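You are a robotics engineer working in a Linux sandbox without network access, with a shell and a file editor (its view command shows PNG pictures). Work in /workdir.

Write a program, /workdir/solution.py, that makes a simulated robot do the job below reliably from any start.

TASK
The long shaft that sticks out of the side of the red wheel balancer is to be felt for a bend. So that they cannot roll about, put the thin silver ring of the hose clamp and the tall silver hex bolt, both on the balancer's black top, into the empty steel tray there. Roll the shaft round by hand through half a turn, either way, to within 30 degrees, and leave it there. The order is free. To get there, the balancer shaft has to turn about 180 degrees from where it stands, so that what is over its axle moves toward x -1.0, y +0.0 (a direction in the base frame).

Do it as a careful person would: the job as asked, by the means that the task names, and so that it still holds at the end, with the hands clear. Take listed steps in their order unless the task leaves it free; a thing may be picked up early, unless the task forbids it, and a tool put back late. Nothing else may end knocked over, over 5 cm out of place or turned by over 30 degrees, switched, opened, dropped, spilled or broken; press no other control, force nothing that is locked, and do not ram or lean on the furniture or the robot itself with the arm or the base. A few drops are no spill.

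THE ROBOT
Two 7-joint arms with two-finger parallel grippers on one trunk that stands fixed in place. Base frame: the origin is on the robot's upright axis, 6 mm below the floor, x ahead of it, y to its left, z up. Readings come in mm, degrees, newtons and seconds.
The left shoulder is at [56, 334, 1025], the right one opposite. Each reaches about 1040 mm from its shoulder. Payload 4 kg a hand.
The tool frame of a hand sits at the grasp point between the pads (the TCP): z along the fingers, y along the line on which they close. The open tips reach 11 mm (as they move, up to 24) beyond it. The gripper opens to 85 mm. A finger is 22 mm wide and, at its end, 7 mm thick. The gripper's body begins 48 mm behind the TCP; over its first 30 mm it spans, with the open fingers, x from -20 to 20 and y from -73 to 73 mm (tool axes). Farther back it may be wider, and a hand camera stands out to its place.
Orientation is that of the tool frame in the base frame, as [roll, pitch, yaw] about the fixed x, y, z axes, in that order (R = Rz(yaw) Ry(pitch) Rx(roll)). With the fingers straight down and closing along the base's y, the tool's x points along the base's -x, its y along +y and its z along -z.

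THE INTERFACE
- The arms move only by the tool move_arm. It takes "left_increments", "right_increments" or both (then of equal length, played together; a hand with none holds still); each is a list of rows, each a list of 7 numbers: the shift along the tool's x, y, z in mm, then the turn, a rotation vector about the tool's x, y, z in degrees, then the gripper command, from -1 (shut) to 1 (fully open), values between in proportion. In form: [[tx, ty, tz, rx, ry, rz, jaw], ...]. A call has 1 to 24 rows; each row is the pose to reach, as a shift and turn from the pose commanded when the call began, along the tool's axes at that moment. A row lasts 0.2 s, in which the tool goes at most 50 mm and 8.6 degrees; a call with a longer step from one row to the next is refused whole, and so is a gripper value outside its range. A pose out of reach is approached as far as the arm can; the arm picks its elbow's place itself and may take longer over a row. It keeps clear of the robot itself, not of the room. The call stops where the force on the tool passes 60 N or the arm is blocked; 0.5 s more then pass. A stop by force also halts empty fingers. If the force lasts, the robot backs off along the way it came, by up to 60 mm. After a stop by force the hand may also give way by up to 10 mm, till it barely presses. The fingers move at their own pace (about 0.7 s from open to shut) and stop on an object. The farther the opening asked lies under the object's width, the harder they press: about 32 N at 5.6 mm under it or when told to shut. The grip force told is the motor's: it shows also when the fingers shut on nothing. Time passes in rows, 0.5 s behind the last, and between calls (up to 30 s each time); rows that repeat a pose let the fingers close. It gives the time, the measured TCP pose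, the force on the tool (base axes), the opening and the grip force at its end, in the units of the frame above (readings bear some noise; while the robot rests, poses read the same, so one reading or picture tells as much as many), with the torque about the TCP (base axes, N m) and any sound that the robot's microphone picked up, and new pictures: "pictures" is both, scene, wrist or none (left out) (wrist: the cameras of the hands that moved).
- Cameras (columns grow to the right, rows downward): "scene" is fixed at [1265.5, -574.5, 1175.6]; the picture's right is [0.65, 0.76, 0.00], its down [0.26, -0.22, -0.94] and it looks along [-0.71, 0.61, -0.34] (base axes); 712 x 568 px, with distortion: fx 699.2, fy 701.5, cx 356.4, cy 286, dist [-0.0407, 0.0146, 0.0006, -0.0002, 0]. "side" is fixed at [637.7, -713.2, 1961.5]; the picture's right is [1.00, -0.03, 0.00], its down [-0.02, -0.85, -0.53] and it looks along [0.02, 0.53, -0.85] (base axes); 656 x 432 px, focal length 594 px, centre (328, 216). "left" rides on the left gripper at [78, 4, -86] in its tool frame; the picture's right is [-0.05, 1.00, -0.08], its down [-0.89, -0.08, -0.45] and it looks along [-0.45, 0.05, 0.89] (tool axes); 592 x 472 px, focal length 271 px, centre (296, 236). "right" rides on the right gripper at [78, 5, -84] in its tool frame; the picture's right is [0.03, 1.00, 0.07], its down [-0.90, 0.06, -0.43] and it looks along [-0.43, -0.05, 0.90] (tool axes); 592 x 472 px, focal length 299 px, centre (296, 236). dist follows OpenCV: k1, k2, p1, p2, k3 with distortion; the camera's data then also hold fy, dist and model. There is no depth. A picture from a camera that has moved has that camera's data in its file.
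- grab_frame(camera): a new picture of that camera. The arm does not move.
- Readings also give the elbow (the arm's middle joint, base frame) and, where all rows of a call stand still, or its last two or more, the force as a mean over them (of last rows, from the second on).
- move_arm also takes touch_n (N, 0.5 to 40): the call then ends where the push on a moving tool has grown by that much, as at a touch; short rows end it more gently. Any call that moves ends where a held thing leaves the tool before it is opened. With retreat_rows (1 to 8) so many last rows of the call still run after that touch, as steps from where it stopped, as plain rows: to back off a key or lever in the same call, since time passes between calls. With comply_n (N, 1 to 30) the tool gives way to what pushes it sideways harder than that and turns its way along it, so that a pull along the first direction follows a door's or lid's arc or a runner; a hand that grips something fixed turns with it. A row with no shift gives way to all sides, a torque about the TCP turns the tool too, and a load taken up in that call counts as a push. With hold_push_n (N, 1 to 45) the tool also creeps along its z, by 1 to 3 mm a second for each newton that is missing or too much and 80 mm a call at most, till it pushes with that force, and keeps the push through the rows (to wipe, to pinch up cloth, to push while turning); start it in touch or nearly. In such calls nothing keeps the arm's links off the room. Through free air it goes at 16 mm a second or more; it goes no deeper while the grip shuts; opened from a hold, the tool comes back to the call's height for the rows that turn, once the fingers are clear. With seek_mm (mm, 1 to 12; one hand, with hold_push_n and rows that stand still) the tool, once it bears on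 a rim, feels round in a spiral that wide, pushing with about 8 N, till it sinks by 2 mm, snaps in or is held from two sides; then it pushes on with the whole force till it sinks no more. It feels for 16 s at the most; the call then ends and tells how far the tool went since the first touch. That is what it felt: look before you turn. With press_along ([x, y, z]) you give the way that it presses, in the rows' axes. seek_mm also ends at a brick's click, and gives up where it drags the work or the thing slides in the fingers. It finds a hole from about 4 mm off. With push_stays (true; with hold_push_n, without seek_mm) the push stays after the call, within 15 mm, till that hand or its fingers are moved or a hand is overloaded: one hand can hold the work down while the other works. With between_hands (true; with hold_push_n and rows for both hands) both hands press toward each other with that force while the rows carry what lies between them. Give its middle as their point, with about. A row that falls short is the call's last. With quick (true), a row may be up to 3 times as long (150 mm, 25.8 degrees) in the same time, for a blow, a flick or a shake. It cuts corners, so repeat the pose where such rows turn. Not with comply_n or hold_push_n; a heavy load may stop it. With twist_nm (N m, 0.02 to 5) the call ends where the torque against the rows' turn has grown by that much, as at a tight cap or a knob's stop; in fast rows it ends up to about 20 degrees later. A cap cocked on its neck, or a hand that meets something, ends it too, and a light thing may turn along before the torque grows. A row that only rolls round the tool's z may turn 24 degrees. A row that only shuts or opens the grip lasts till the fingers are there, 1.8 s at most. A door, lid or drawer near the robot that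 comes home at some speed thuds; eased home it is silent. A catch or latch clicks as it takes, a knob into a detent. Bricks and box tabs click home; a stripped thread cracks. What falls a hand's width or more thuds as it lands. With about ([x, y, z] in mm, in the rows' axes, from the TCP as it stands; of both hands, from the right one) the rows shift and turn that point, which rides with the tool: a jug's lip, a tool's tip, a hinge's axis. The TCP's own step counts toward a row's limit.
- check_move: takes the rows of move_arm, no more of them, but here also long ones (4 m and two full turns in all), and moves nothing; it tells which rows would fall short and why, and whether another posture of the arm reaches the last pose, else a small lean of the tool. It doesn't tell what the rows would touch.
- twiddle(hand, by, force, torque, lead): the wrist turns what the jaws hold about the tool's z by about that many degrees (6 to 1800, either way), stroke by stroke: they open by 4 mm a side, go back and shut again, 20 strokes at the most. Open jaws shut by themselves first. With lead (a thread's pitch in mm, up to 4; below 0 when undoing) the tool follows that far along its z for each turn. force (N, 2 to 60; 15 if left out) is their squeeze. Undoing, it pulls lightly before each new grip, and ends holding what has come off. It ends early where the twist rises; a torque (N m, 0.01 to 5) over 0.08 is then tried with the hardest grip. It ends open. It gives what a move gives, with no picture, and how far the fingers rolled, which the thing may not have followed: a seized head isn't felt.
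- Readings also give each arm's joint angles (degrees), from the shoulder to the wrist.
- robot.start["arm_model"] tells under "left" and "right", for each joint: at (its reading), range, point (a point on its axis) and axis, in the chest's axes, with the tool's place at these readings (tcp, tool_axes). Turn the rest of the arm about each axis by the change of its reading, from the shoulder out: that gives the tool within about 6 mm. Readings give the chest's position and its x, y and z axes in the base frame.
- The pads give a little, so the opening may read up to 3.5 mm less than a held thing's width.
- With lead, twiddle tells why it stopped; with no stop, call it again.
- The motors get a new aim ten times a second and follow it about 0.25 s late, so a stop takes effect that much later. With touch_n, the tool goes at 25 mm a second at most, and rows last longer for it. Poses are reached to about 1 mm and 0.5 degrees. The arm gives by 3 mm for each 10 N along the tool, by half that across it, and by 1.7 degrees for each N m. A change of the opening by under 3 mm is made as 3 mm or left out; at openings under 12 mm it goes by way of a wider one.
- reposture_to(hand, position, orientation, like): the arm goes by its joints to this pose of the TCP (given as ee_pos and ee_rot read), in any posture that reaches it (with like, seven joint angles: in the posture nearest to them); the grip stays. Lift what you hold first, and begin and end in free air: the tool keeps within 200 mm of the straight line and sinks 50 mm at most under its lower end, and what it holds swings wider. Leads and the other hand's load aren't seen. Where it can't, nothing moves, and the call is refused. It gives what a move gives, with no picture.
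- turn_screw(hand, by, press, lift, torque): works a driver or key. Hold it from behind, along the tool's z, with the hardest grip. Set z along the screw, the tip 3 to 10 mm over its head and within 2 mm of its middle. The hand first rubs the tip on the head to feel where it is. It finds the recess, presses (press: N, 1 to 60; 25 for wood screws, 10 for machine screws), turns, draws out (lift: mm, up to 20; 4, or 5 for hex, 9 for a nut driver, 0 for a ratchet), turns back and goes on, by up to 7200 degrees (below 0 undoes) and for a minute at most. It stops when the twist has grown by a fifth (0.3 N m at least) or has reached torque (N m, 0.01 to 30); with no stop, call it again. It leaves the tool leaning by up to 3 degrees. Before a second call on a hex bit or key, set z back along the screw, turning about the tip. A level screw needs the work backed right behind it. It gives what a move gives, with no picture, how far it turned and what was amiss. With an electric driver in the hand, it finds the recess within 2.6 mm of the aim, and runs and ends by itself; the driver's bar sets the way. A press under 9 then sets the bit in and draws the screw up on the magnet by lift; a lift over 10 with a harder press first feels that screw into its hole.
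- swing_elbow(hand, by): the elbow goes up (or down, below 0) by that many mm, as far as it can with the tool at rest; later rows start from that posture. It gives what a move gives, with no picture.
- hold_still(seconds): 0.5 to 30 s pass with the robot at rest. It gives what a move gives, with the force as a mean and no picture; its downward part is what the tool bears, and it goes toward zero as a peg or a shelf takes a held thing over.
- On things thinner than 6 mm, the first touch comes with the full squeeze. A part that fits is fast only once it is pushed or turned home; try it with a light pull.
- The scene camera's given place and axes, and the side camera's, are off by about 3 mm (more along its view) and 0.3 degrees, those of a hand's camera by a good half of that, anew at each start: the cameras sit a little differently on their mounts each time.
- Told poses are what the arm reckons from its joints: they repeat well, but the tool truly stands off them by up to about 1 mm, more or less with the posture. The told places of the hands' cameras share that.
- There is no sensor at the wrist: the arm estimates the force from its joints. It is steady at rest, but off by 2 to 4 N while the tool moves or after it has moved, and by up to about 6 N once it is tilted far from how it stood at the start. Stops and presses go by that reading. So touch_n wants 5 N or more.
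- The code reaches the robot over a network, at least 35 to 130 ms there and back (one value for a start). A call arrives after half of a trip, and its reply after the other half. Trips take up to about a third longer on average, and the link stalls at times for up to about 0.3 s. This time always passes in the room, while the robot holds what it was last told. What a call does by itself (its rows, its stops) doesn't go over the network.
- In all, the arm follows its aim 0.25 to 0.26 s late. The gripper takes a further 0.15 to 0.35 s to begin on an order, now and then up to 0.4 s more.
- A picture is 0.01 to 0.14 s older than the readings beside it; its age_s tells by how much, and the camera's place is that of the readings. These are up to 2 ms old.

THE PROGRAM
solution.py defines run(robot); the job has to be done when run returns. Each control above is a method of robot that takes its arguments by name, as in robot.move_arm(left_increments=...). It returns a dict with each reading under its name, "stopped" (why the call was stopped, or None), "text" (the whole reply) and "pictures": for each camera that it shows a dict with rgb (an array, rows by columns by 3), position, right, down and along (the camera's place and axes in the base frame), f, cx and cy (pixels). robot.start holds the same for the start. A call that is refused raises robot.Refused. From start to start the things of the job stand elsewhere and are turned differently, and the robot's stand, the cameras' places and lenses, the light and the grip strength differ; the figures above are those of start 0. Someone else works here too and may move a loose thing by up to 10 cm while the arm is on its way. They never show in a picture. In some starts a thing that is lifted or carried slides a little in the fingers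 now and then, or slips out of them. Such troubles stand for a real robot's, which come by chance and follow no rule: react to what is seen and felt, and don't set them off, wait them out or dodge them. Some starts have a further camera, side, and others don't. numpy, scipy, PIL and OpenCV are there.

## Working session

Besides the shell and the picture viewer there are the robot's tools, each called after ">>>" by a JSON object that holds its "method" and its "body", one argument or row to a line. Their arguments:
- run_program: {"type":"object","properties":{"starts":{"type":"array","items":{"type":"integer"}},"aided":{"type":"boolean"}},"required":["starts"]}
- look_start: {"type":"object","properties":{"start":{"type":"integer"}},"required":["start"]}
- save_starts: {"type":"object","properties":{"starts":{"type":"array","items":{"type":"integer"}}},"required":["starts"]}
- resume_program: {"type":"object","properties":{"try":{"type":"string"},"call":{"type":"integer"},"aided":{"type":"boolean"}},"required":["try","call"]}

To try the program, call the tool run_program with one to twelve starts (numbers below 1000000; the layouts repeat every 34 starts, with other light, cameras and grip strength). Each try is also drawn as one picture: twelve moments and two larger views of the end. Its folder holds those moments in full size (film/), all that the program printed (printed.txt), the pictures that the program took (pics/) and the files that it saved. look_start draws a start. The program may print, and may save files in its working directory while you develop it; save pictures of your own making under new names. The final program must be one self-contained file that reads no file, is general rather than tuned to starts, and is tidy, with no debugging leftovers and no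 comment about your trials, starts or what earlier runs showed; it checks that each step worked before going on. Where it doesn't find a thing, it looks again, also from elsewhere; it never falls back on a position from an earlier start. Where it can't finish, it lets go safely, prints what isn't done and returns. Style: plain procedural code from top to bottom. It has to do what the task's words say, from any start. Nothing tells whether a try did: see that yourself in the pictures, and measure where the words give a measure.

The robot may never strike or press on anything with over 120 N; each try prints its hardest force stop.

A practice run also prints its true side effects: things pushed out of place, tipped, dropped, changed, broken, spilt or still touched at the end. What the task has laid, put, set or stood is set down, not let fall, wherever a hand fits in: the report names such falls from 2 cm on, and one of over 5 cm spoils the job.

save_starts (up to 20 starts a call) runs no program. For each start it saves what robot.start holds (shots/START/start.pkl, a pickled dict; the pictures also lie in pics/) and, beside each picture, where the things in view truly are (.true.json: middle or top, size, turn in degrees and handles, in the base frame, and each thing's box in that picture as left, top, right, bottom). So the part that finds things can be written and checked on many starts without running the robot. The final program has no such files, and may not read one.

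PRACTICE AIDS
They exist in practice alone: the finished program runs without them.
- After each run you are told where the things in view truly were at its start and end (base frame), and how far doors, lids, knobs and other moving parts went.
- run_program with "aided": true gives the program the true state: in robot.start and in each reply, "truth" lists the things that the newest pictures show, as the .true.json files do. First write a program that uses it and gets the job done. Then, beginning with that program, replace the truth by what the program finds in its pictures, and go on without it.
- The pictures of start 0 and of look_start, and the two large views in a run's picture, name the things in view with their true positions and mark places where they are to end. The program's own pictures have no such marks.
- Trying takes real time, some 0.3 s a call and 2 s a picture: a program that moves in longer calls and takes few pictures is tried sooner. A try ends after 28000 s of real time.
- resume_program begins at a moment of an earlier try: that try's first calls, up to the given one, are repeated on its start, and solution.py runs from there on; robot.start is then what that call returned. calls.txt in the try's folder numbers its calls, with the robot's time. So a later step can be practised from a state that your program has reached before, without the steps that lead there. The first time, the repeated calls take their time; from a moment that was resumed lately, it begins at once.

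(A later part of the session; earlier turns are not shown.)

View /tmp/a.png

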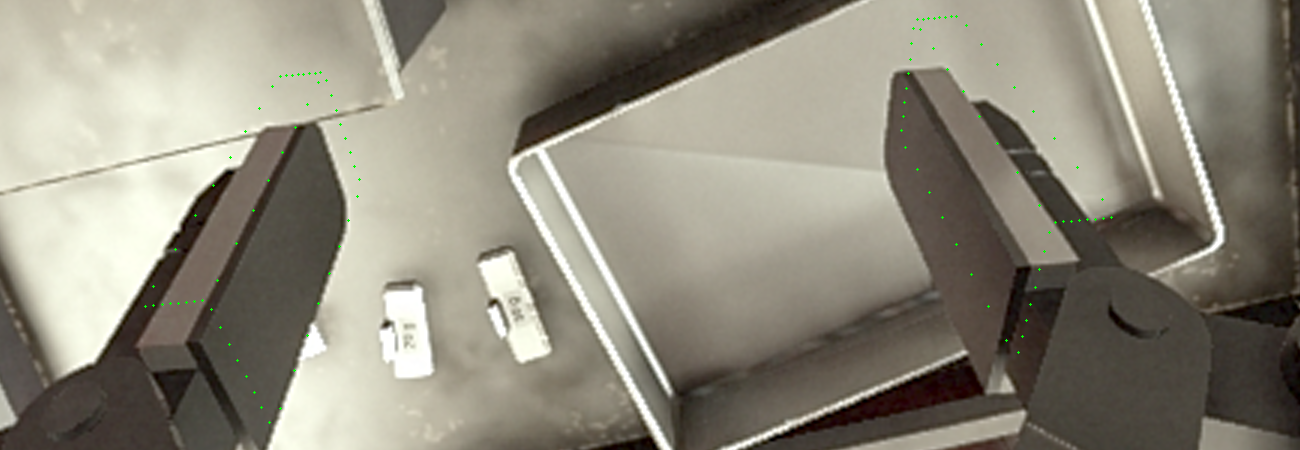

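```bash
cd /workdir && cat dev/B.sh && wc -l src/*.py && cat src/a_head.py src/b_move.py
```

```text
cd /workdir; cat src/{a_head,b_move,c_look,d0_edges,$1,e_handle,f_shaft,g_run,z_dev}.py > solution.py; python3 -m py_compile solution.py
  186 src/a_head.py
  171 src/b_move.py
   41 src/c_look.py
  115 src/d0_edges.py
   75 src/d1_balancer.py
   22 src/d_stub.py
  241 src/e_handle.py
   83 src/f_shaft.py
   10 src/g_run.py
   38 src/x_exp.py
   42 src/z_dev.py
 1024 total
"""Put the bolt and the hose clamp into the tray, then roll the balancer's shaft half a turn.

Lengths are in mm and angles in degrees. Once the balancer is found, places are given in its
frame: the origin lies over the middle of the flange, level with the black top; x points to
the balancer's back, y from the flange into its body, and z up.
"""
from contextlib import suppress
from itertools import product
from types import SimpleNamespace

import cv2
import numpy as np
from scipy.spatial.transform import Rotation

UP = np.array([0.0, 0.0, 1.0])

# The robot.
HANDS = ("left", "right")
FULL_OPENING = 85.0
UPPER_ARM = 421.0
FOREARM = 314.0
HAND_LENGTH = 310.0
WRIST_RANGE = (290.0, 718.0)
CAMERA_ON_HAND = np.array([78.0, 0.0, -85.0])
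BEST_SIGHT = np.array([-0.24, 0.0, 0.97])

# The balancer's shape. A box is (x0, x1, y0, y1, z0, z1).
TOP_HEIGHT = 762.0
BODY = (-156, 495, 202, 790, -700, -99)
BLACK_PARTS = ((-164, 500, 195, 790, -99, 24), (-75, 75, 0, 10, -162, -12), (-45, 45, 10, 202, -132, -42))
RIM_INSIDE = (-141.5, 477.5, 217.5, 767, 0, 24)
RIM_PROFILE = ((1, 0), (0, 17), (6, 23), (17, 23), (22, 17))
HOUSING = (75, 470, 553, 764, 0, 78)
LID = (68.5, 477, 546, 771, 74, 79)
DISPLAY = (335, 470, 455, 875, 195, 430)
FLANGE = (-85, 85, -25, 202, -172, 8)
SHAFT = (-16, 16, -249, -25, -103, -71)
SHAFT_Z = -87.0
SHAFT_RADIUS = 16.0
SHAFT_GRIP_Y = -160.0
FLANGE_RADIUS = 85.0
STROKE = 47.0

# The loose things.
RING, BOLT = "hose clamp", "bolt"
TRAY_HEIGHT = 35.0
TRAY_FLOOR = 4.0
CARRY_HEIGHT = 64.0
RING_HEIGHT = 12.0
BOLT_LENGTH = 58.0
BOLT_RADIUS = 6.0
HEAD_HEIGHT = 8.0
HEAD_RADIUS = 10.0


class Trouble(Exception):
    """A step did not work out."""


# ---------------------------------------------------------------- geometry

def turn(axis, angle):
    return Rotation.from_euler(axis, angle, degrees=True).as_matrix()


def wrap(angle):
    return (angle + 180.0) % 360.0 - 180.0


def vectors(x, y, z):
    return np.stack(np.broadcast_arrays(x, y, z), axis=-1).astype(float)


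def level(angle):
    """The level unit vector(s) with this heading."""
    return vectors(np.cos(np.radians(angle)), np.sin(np.radians(angle)), 0.0)


def heading_of(vector):
    return np.degrees(np.arctan2(vector[..., 1], vector[..., 0]))


def angle_between(first, second):
    return np.degrees(np.arccos(np.clip(first @ second / np.sqrt((first @ first) * (second @ second)), -1, 1)))


def corners_of(box):
    return np.array(list(product(box[0:2], box[2:4], box[4:6])), float)


def tool_axes(heading, tilt):
    """Fingers down, then raised by tilt toward the heading, which is also the camera's side."""
    return turn("z", heading) @ turn("y", -tilt) @ np.diag([1.0, -1.0, -1.0])


def tip_reach(opening):
    """How far the finger tips stand beyond the TCP."""
    return np.sqrt(57.0 ** 2 - (opening / 2 - 6.0) ** 2) - 33.0


def hand_boxes(opening):
    """The hand and wrist as boxes in the tool frame."""
    half, tip = opening / 2, tip_reach(opening)
    finger = [(-11, 11, half, half + 7, tip - 38, tip),
              (-8, 8, half + 7, half + 13, tip - 38, tip - 6),
              (-20, 20, half / 2, half + 13, -60, tip - 38),
              (-14, 14, half, half + 32, tip - 62, tip - 42),
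              (-14, 14, 20, 52 + half / 2, -60, tip - 62),
              (-14, 14, 0, 73, -98, -60)]
    mirrored = [(x0, x1, -y1, -y0, z0, z1) for x0, x1, y0, y1, z0, z1 in finger]
    return finger + mirrored + [(-20, 20, -40, 40, -98, -48),
                                (-56, -36, -18, 18, -118, -80),
                                (60, 99, -22, 22, -114, -78),
                                (38, 80, -46, 46, -162, -138),
                                (-42, 42, -42, 42, -350, -98)]


def surface_points(box, spacing):
    low, high = np.array(box[0::2], float), np.array(box[1::2], float)
    steps = (np.linspace(a, b, int((b - a) / spacing) + 2) for a, b in zip(low, high))
    grid = vectors(*np.meshgrid(*steps)).reshape(-1, 3)
    return grid[((grid == low) | (grid == high)).any(axis=1)]


def hand_points(opening):
    """Points on the hand's surface in the tool frame, densest on the fingers."""
    return np.vstack([surface_points(box, 4 if box[5] > 0 else 14) for box in hand_boxes(opening)])


def solid(box, place=(0, 0, 0), yaw=0.0):
    return SimpleNamespace(low=np.array(box[0::2], float), high=np.array(box[1::2], float),
                           place=np.array(place, float), axes=turn("z", yaw))


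def walls(inside, thickness, place=(0, 0, 0), yaw=0.0):
    x0, x1, y0, y1, z0, z1 = inside
    sides = [(x0 - thickness, x0, y0, y1), (x1, x1 + thickness, y0, y1),
             (x0, x1, y0 - thickness, y0), (x0, x1, y1, y1 + thickness)]
    return [solid((*side, z0, z1), place, yaw) for side in sides]


def balancer_solids():
    return [solid(box) for box in (HOUSING, LID, DISPLAY, FLANGE, SHAFT)] + walls(RIM_INSIDE, 22)


def thing_box(thing):
    if thing.name == RING:
        return -thing.radius, thing.radius + 8, -thing.radius, thing.radius, 0, RING_HEIGHT
    if thing.upright:
        return -HEAD_RADIUS, HEAD_RADIUS, -HEAD_RADIUS, HEAD_RADIUS, 0, BOLT_LENGTH
    return -BOLT_LENGTH / 2, BOLT_LENGTH / 2, -HEAD_RADIUS, HEAD_RADIUS, 0, 2 * HEAD_RADIUS


def obstacles(job, besides=None):
    """All that the hand must keep clear of, besides the thing that it handles."""
    solids, tray = balancer_solids(), job.tray
    if tray:
        x, y = tray.length / 2 - 2, tray.width / 2 - 2
        solids += walls((-x, x, -y, y, 0, tray.height), 3, tray.place, tray.yaw)
    return solids + [solid(thing_box(thing), thing.place, thing.yaw)
                     for thing in job.things.values() if thing and thing is not besides]


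def clearance(points, solids):
    """The least distance from the points to the solids; below 0 if one lies inside."""
    least = np.inf
    for item in solids:
        local = (points - item.place) @ item.axes
        out = np.maximum(item.low - local, local - item.high)
        distance = np.linalg.norm(np.maximum(out, 0), axis=-1) + np.minimum(out.max(axis=-1), 0)
        least = min(least, distance.min())
    return least


def swept(body, poses):
    """The points of a body that rides with the tool, at all these poses."""
    return np.vstack([place + body @ axes.T for place, axes in poses])


def between(start, end, shares):
    """The poses at these shares of the straight way from one pose to another."""
    swing = Rotation.from_matrix(end[1] @ start[1].T).as_rotvec()
    return [(start[0] + share * (end[0] - start[0]), Rotation.from_rotvec(share * swing).as_matrix() @ start[1])
            for share in shares]


# ---------------------------------------------------------------- moving

def tool_pose(job, hand):
    axes = turn("xyz", job.reading[hand + "_ee_rot"])
    return (job.reading[hand + "_ee_pos"] - job.origin) @ job.axes, job.axes.T @ axes


def grip_width(job, hand):
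    return job.reading[hand + "_gripper_width"]


def shoulder(job, hand):
    start = job.robot.start
    return (np.add(start["chest position"], start["arm_model"][hand]["point"][1]) - job.origin) @ job.axes


def nearest_hand(job, place):
    return min(HANDS, key=lambda hand: np.linalg.norm(shoulder(job, hand) - place))


def high_elbow(job, hand, place, axes):
    """Where the elbow stands for this pose when it is as high as it can be."""
    way = place - HAND_LENGTH * axes[:, 2] - shoulder(job, hand)
    span = np.linalg.norm(way)
    along = min((UPPER_ARM ** 2 - FOREARM ** 2 + span ** 2) / (2 * span), UPPER_ARM)
    across = UP - way * way[2] / span ** 2
    return (shoulder(job, hand) + along * way / span
            + np.sqrt(UPPER_ARM ** 2 - along ** 2) * across / np.linalg.norm(across))


def awkwardness(job, hand, place, axes):
    """A cost for a pose near the end of the arm's reach, or with a straight wrist.

    It is infinite out of reach, and where the arm would lean out past the shaft's tip into the room.
    """
    wrist = place - HAND_LENGTH * axes[:, 2]
    span = np.linalg.norm(wrist - shoulder(job, hand))
    spare = min(span - WRIST_RANGE[0], WRIST_RANGE[1] - span)
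    if spare < 0 or wrist[1] < SHAFT[2] + 45:
        return np.inf
    bend = angle_between(wrist - high_elbow(job, hand, place, axes), axes[:, 2])
    return max(50 - spare, 0) / 10 + max(35 - bend, 0) / 3


def raise_elbow(job, hand):
    """The elbow drifts down in the course of straight moves; bring it back up."""
    sag = high_elbow(job, hand, *tool_pose(job, hand))[2] + job.origin[2] - job.reading[hand + "_elbow"][2]
    if sag > 25:
        with suppress(job.robot.Refused):
            job.reading = job.robot.swing_elbow(hand=hand, by=float(sag - 5))


def follow(job, hand, poses, **options):
    """Play the poses as rows. Returns why the arm stopped early, or None."""
    jaw = 2 * job.opening[hand] / FULL_OPENING - 1
    base_place, base_axes = tool_pose(job, hand)
    for first in range(0, len(poses), 24):
        part = poses[first:first + 24]
        rows = [[*((place - base_place) @ base_axes),
                 *Rotation.from_matrix(base_axes.T @ axes).as_rotvec(degrees=True), jaw]
                for place, axes in part]
        options[hand + "_increments"] = np.round(rows, 4).tolist()
        job.reading = job.robot.move_arm(**options)
        if job.reading["stopped"]:
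            return job.reading["stopped"]
        base_place, base_axes = part[-1]
    return None


def eased(rows):
    """Shares of a way that start and end softly, in steps of at most 1 / rows."""
    count = int(rows * np.pi / 2) + 2
    return (1 - np.cos(np.pi * np.arange(1, count + 1) / count)) / 2


def is_at(job, hand, place, axes):
    reached, reached_axes = tool_pose(job, hand)
    return np.linalg.norm(reached - place) < 3 and np.abs(reached_axes - axes).max() < 0.03


def move(job, hand, place, axes, step=45.0):
    """Go straight to a pose through free air, and check the arrival."""
    for _ in range(3):
        start = tool_pose(job, hand)
        swing = np.degrees(Rotation.from_matrix(axes @ start[1].T).magnitude())
        shares = eased(max(np.linalg.norm(place - start[0]) / step, swing / 8))
        stopped = follow(job, hand, between(start, (place, axes), shares))
        if stopped:
            raise Trouble(f"the {hand} arm {stopped}")
        if is_at(job, hand, place, axes):
            return
    raise Trouble(f"the {hand} arm falls short of its aim")


def travel(job, hand, place, axes, load=None):
    """Go to a pose, rising and drawing back on the way as far as it takes to pass clear of everything."""
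    ends = [tool_pose(job, hand), (place, axes)]
    body = hand_points(max(job.opening[hand], grip_width(job, hand)))
    if load:
        body = np.vstack([body, load.in_hand])
    margins = [(item, min(clearance(swept(body, ends), [item]) - 3, 12)) for item in obstacles(job, load)]
    routes = []
    for back, lowest in product((0, 25, 80), (-np.inf, 90, 120, 150, 180)):
        corners = [(vectors(x - back, y - back / 2, max(z, lowest)), turned) for (x, y, z), turned in ends]
        legs = zip([ends[0], *corners], [*corners, ends[1]], (6, 25, 6))
        way = swept(body, [pose for *leg, count in legs for pose in between(*leg, np.linspace(0, 1, count))])
        routes.append((max(margin - clearance(way, [item]) for item, margin in margins), corners))
        if routes[-1][0] <= 0:
            break
    shortfall, corners = min(routes, key=lambda route: route[0])
    if shortfall > 6:
        raise Trouble(f"the {hand} hand finds no clear way")
    for pose in [*corners, ends[1]]:
        if not is_at(job, hand, *pose):
            move(job, hand, *pose, step=25 if load else 45)


def lower_to_touch(job, hand, depth, step=1.5):
    """Sink slowly by at most this depth. Tells whether something was touched."""
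    place, axes = tool_pose(job, hand)
    poses = [(place - sunk * UP, axes) for sunk in np.linspace(0, depth, int(depth / step) + 2)[1:]]
    return follow(job, hand, poses, touch_n=6) is not None


def set_opening(job, hand, opening):
    job.opening[hand] = opening
    follow(job, hand, [tool_pose(job, hand)] * 3)


def rise(job, hand, height, farthest=np.inf):
    """Go up to this height if the hand is lower, and back toward the front if it is farther in than that."""
    place, axes = tool_pose(job, hand)
    aim = vectors(min(place[0], farthest), place[1], max(place[2], height))
    if not is_at(job, hand, aim, axes):
        move(job, hand, aim, axes, step=25)


def park(job, hand):
    """Bring the hand high up before its own shoulder, with the elbow up and the wrist unwound."""
    place = shoulder(job, hand) + np.array([380.0, 0.0, 50.0]) @ job.axes
    axes = tool_axes(0, 10)
    if is_at(job, hand, place, job.axes.T @ axes):
        return
    try:
        job.reading = job.robot.reposture_to(
            hand=hand, position=(job.axes @ place + job.origin).tolist(),
            orientation=Rotation.from_matrix(axes).as_euler("xyz", degrees=True).tolist(),
            like=[0.0, 25.0, 0.0, 95.0, 0.0, 50.0, 0.0])
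    except job.robot.Refused:
        move(job, hand, place, job.axes.T @ axes)
    if job.reading["stopped"]:
        raise Trouble(f"the {hand} arm {job.reading['stopped']}")


def withdraw(job, hand):
    """Take the empty hand up from the work, open it and park it."""
    with suppress(Trouble):
        rise(job, hand, 95)
        job.opening[hand] = FULL_OPENING
        rise(job, hand, 200, farthest=150)
    park(job, hand)


def take_turn(job, hand):
    """Get the other arm out of this one's way, and unwind this one if its joints are twisted."""
    withdraw(job, HANDS[1 - HANDS.index(hand)])
    if np.abs(job.reading[hand + "_joint angles"][2:5:2]).max() > 100:
        withdraw(job, hand)
    return hand
```

```bash
cd /workdir && cat src/c_look.py src/d0_edges.py src/d1_balancer.py src/d_stub.py
```

```text
# ---------------------------------------------------------------- taking pictures

def look(job, camera):
    return make_view(job, camera, job.robot.grab_frame(camera=camera)["pictures"][camera])


def look_at(job, hand, target, eye):
    """Picture the target from as near to this eye point as reach and room allow."""
    bearing = heading_of(eye - shoulder(job, hand))
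    options = []
    for swing, tilt in product(range(-90, 91, 15), range(-32, 71, 6)):
        axes = tool_axes(bearing + swing, tilt)
        for shift in range(-275, 126, 25):
            shifted = eye + shift * level(bearing)
            askew = angle_between(target - shifted, axes @ BEST_SIGHT)
            if askew < 21:
                pose = shifted - axes @ CAMERA_ON_HAND, axes
                options.append((awkwardness(job, hand, *pose) + abs(shift) / 15 + abs(swing) / 10 + askew / 3, pose))
    body, solids = hand_points(job.opening[hand]), obstacles(job)
    for cost, pose in sorted(options, key=lambda option: option[0]):
        if cost < np.inf and clearance(swept(body, [pose]), solids) > 25:
            take_turn(job, hand)
            travel(job, hand, *pose)
            raise_elbow(job, hand)
            return [look(job, hand)]
    return []


def survey(job, targets, height=300):
    """Picture these parts of the top from above."""
    hand = nearest_hand(job, vectors(100, 480, 0))
    return [view for x, y in targets for view in look_at(job, hand, vectors(x, y, 0), vectors(x, y, height))]


def look_closely(job, hand, place):
    """Picture a place from three sides."""
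    axes = turn("z", heading_of(place - shoulder(job, hand)))
    return [view for eye in ((-20, 70, 220), (-70, 0, 220), (-20, -70, 220))
            for view in look_at(job, hand, place, place + axes @ eye)]


# ---------------------------------------------------------------- reading pictures

def project(view, points):
    """Pixels of the points; those behind the camera or far off its view come out as -1000."""
    local = (points - view.eye) @ view.axes
    x, y = np.moveaxis(local[..., :2] / np.maximum(local[..., 2:], 1e-3), -1, 0)
    k1, k2, p1, p2, k3 = view.distortion
    r2 = np.minimum(x * x + y * y, 9.0)
    gain = 1 + r2 * (k1 + r2 * (k2 + r2 * k3))
    bent = np.stack([x * gain + 2 * p1 * x * y + p2 * (r2 + 2 * x * x),
                     y * gain + 2 * p2 * x * y + p1 * (r2 + 2 * y * y)], axis=-1)
    return np.where((r2 < view.widest)[..., None], bent * view.focal + view.centre, -1000.0)


def sample(image, pixels):
    """The image's values at the pixels; 0 outside it."""
    flat = pixels.reshape(-1, 2).astype(np.float32)
    padded = np.pad(flat, ((0, -len(flat) % 512), (0, 0))).reshape(-1, 512, 2)
    values = cv2.remap(image, padded, None, cv2.INTER_LINEAR)
    return values.reshape(-1, *image.shape[2:])[:len(flat)].reshape(pixels.shape[:-1] + image.shape[2:])


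def blur(image, sigma):
    return cv2.GaussianBlur(image, (0, 0), sigma)


def edge_field(rgb):
    """Each pixel's edge direction as a doubled angle; its length nears 1 for any clear edge."""
    shade = np.log(blur(rgb.mean(axis=2).astype(np.float32), 0.7) + 25)
    gx, gy = (cv2.Scharr(shade, cv2.CV_32F, *order) / 32 for order in ((1, 0), (0, 1)))
    power = gx * gx + gy * gy
    grain = max(12 * np.median(power), 0.02 ** 2)
    return np.dstack([gy * gy - gx * gx, -2 * gx * gy]) / (power + grain)[..., None]


def make_view(job, camera, picture):
    rgb = np.asarray(picture["rgb"])
    axes = np.column_stack([picture["right"], picture["down"], picture["along"]])
    distortion = picture.get("dist")
    view = SimpleNamespace(
        rgb=rgb, eye=(picture["position"] - job.origin) @ job.axes, axes=job.axes.T @ axes,
        focal=np.array([picture["f"], picture.get("fy", picture["f"])]),
        centre=np.array([picture["cx"], picture["cy"]]) - 0.5,
        distortion=np.zeros(5) if distortion is None else distortion,
        widest=(0.6 * np.hypot(*rgb.shape[:2]) / picture["f"]) ** 2,
        clear=np.ones(rgb.shape[:2], np.float32), edges=edge_field(rgb), blurred={})
    for hand in HANDS:
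        place, tool = tool_pose(job, hand)
        for box in hand_boxes(grip_width(job, hand))[:-4 if hand == camera else None]:
            local = (place + corners_of(box) @ tool.T - view.eye) @ view.axes
            if local[:, 2].max() > 20:
                pixels = local[:, :2] / np.maximum(local[:, 2:], 5) * view.focal + view.centre
                cv2.fillConvexPoly(view.clear, cv2.convexHull(pixels.astype(np.int32)), 0)
    view.clear = cv2.erode(view.clear, np.ones((13, 13), np.uint8))
    return view


def entry(eye, rays, box):
    """At how many times its length each ray from the eye enters the box; infinite if it misses."""
    first, second = (box[0::2] - eye) / (rays + 1e-9), (box[1::2] - eye) / (rays + 1e-9)
    enter, leave = np.minimum(first, second).max(axis=-1), np.maximum(first, second).min(axis=-1)
    return np.where((enter < leave) & (leave > 0), enter, np.inf)


def edge_match(view, points, tangents, sigma):
    """How well the picture's edges run along the tangents at the points, and how visible those are."""
    if sigma not in view.blurred:
        view.blurred[sigma] = np.dstack([blur(view.edges, sigma) * view.clear[..., None], view.clear])
    pixels = project(view, points)
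    dx, dy = np.moveaxis(project(view, points + tangents) - pixels, -1, 0)
    a, b, seen = np.moveaxis(sample(view.blurred[sigma], pixels), -1, 0) * (entry(view.eye, points - view.eye, HOUSING) > 0.95)
    return (a * (dx * dx - dy * dy) + b * 2 * dx * dy) / (dx * dx + dy * dy + 1e-9), seen


def outline_score(views, points, tangents, sigma):
    """How well each outline (a row of points) follows edges in the pictures that show it."""
    match, seen = np.sum([edge_match(view, points, tangents, sigma) for view in views], axis=(0, -1))
    return match / np.maximum(seen, points.shape[-2])


def climb(score, start, steps, halvings=3):
    """Improve some figures by ever smaller steps. The score rates many rows of figures at once."""
    best = np.array(start, float)
    offsets = np.array(list(product(*((0, -step, step) if step else (0,) for step in steps))), float)
    for _ in range(40):
        scores = score(best + offsets)
        best = best + offsets[scores.argmax()]
        if scores.argmax() == 0:
            offsets, halvings = offsets / 2, halvings - 1
            if halvings < 0:
                break
    return scores.max(), best


def grid(*ranges):
    return np.stack(np.meshgrid(*ranges, indexing="ij"), axis=-1).reshape(-1, len(ranges)).astype(float)


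def turned(points, yaws):
    """The points turned about the upright axis by each of the yaws."""
    return points[..., :1] * level(yaws)[:, None] + points[..., 1:2] * level(yaws + 90)[:, None] + points * UP


def polygon_edges(corners, count):
    """Points and tangents along the sides of one polygon, or of several."""
    sides = np.roll(corners, -1, axis=-2) - corners
    points = corners[..., None, :] + (np.arange(count)[:, None] + 0.5) / count * sides[..., None, :]
    tangents = np.repeat(sides / np.linalg.norm(sides, axis=-1, keepdims=True), count, axis=-2)
    return points.reshape(tangents.shape), tangents


def rectangle_edges(x0, x1, y0, y1, z, count):
    return polygon_edges(np.stack([vectors(x, y, z) for x, y in ((x0, y0), (x1, y0), (x1, y1), (x0, y1))], -2), count)


# ---------------------------------------------------------------- finding the balancer

def red_score(view, spacing):
    """A score for balancer poses (x, y, z, yaw): is the picture red where the body shows, and not elsewhere on it?"""
    red, green, _ = np.moveaxis(blur(view.rgb.astype(np.float32), 1.5), -1, 0)
    redness = blur(np.clip(((red - green) / (red + green + 15) - 0.35) / 0.2, 0, 1), spacing / 3)
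    pixels = grid(*(np.arange(spacing / 2, size, spacing) for size in redness.shape[::-1]))
    rays = vectors(*((pixels - view.centre) / view.focal).T, 1) @ view.axes.T
    is_red, clear = (sample(image, project(view, view.eye + 500 * rays)) for image in (redness, view.clear))

    def score(poses):
        eyes, local_rays = turned((view.eye - poses[:, :3])[:, None], -poses[:, 3]), turned(rays, -poses[:, 3])
        body = entry(eyes, local_rays, BODY)
        black = np.min([entry(eyes, local_rays, box) for box in BLACK_PARTS], axis=0)
        return (clear * ((body < black) * (2 * is_red - 1) - (black < body) * is_red)).mean(axis=1)
    return score


def flange_edges(y):
    angles = np.radians(np.arange(0, 360, 15))
    return (vectors(FLANGE_RADIUS * np.sin(angles), y, SHAFT_Z + FLANGE_RADIUS * np.cos(angles)),
            vectors(np.cos(angles), 0, -np.sin(angles)))


def shaft_edges(eye):
    """The two sides of the shaft as seen from the eye."""
    side = np.cross(eye - (0, 0, SHAFT_Z), (0, 1, 0))
    axle = vectors(0, np.linspace(SHAFT[2] + 12, SHAFT[3] - 20, 12), SHAFT_Z)
    points = np.vstack([axle + sign * SHAFT_RADIUS * side / np.linalg.norm(side) for sign in (-1, 1)])
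    return points, np.zeros_like(points) + (0, 1, 0)


def balancer_edges(count):
    """The clear edges of the balancer: its rim, the housing's lid and the flange."""
    parts = [rectangle_edges(*np.add(RIM_INSIDE[:4], (-out, out, -out, out)), z, count) for out, z in RIM_PROFILE]
    parts += [rectangle_edges(*LID[:4], LID[5], 3 * count), flange_edges(0)]
    return [np.vstack(column) for column in zip(*parts)]


def pose_score(views, edges, sigma):
    """A score for poses (x, y, z, yaw) of a body with these edges."""
    points, tangents = edges
    return lambda poses: outline_score(views, poses[:, None, :3] + turned(points, poses[:, 3]),
                                       turned(tangents, poses[:, 3]), sigma)


def best_rows(score, rows, count):
    scores = np.concatenate([score(part) for part in np.array_split(rows, len(rows) // 400 + 1)])
    return rows[np.argsort(-scores)[:count]]


def search_balancer(views):
    """The balancer's pose in the base frame and its score: first by its red body, then by its edges."""
    rough, fine = ([red_score(view, spacing) for view in views] for spacing in (36, 18))
    poses = grid(np.arange(0, 1001, 60), np.arange(-1100, 601, 60), [TOP_HEIGHT], np.arange(-72, 73, 12))
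    poses = best_rows(lambda rows: sum(score(rows) for score in rough), poses, 300)
    offsets = grid(np.arange(-22.5, 30, 15), np.arange(-22.5, 30, 15), [0], np.arange(-4.8, 6, 2.4))
    poses = best_rows(pose_score(views, balancer_edges(4), 6), (poses[:, None] + offsets).reshape(-1, 4), 600)
    edges = balancer_edges(10)
    both = lambda sigma: lambda rows: pose_score(views, edges, sigma)(rows) + sum(score(rows) for score in fine)
    fits = [climb(pose_score(views, edges, 3), pose, (6, 6, 4, 0.8), 2)[1] for pose in best_rows(both(6), poses, 8)]
    return climb(pose_score(views, edges, 1.5), best_rows(both(3), np.array(fits), 1)[0], (2, 2, 2, 0.25), 2)


def fit_balancer(views):
    """The score and the small pose change that make the balancer's edges fit close pictures best."""
    edges = balancer_edges(12)
    yaw = climb(pose_score(views, edges, 5), np.zeros(4), (4, 4, 4, 0.5))[1][3]
    middle = vectors(0, 490, 0)
    shifts = np.arange(-15, 16, 3)
    poses = grid(shifts, shifts, shifts, [yaw]) + [*(middle - turn("z", yaw) @ middle), 0]
    fine = pose_score(views, edges, 1)
    return max((climb(fine, pose, (1, 1, 1, 0.12), 1) for pose in best_rows(pose_score(views, edges, 1.5), poses, 5)),
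               key=lambda fit: fit[0])

FRONT_ROW = ((-70, 300), (-70, 500), (-70, 700))
WHOLE_TOP = FRONT_ROW + ((20, 620), (140, 470), (270, 400), (140, 290))
def tget(n): return [x for x in DEV['truth'] if n in x['name']][0]
def tloc(x):
    job=DEV['job']; p=(np.array(x['centre'])-job.origin)@job.axes; p[2]=0
    return p, x['yaw']-heading_of(job.axes[:,0])
def find_balancer(job):
    [look(job, c) for c in ('left', 'right', 'scene')]
    a=np.array(tget('shaft')['axis']); job.axes=turn('z',heading_of(a)+90); job.origin=np.array(tget('shaft')['pivot'])+[0,0,87]
def find_tray(job, views):
    x=tget('tray'); p,yaw=tloc(x); return SimpleNamespace(place=p,yaw=yaw,length=x['size'][0],width=x['size'][1],height=x['size'][2])
def find_thing(job,views,name,near=None):
    x=tget(name); p,yaw=tloc(x)
    if name=='bolt': return SimpleNamespace(name=name,place=p,yaw=yaw,upright=x['tilt']<30)
    return SimpleNamespace(name=name,place=p-4*level(yaw),yaw=yaw,radius=x['size'][1]/2)
def clutter(*a): return 0
def has_moved(view,thing):
    if not hasattr(thing,'name'): return np.linalg.norm(thing.place-find_tray(0,0).place)>8
    return np.linalg.norm(thing.place-find_thing(0,0,thing.name).place)>5
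def find_shaft(views): return solid(SHAFT)
def measure_roll(*a): return None
```

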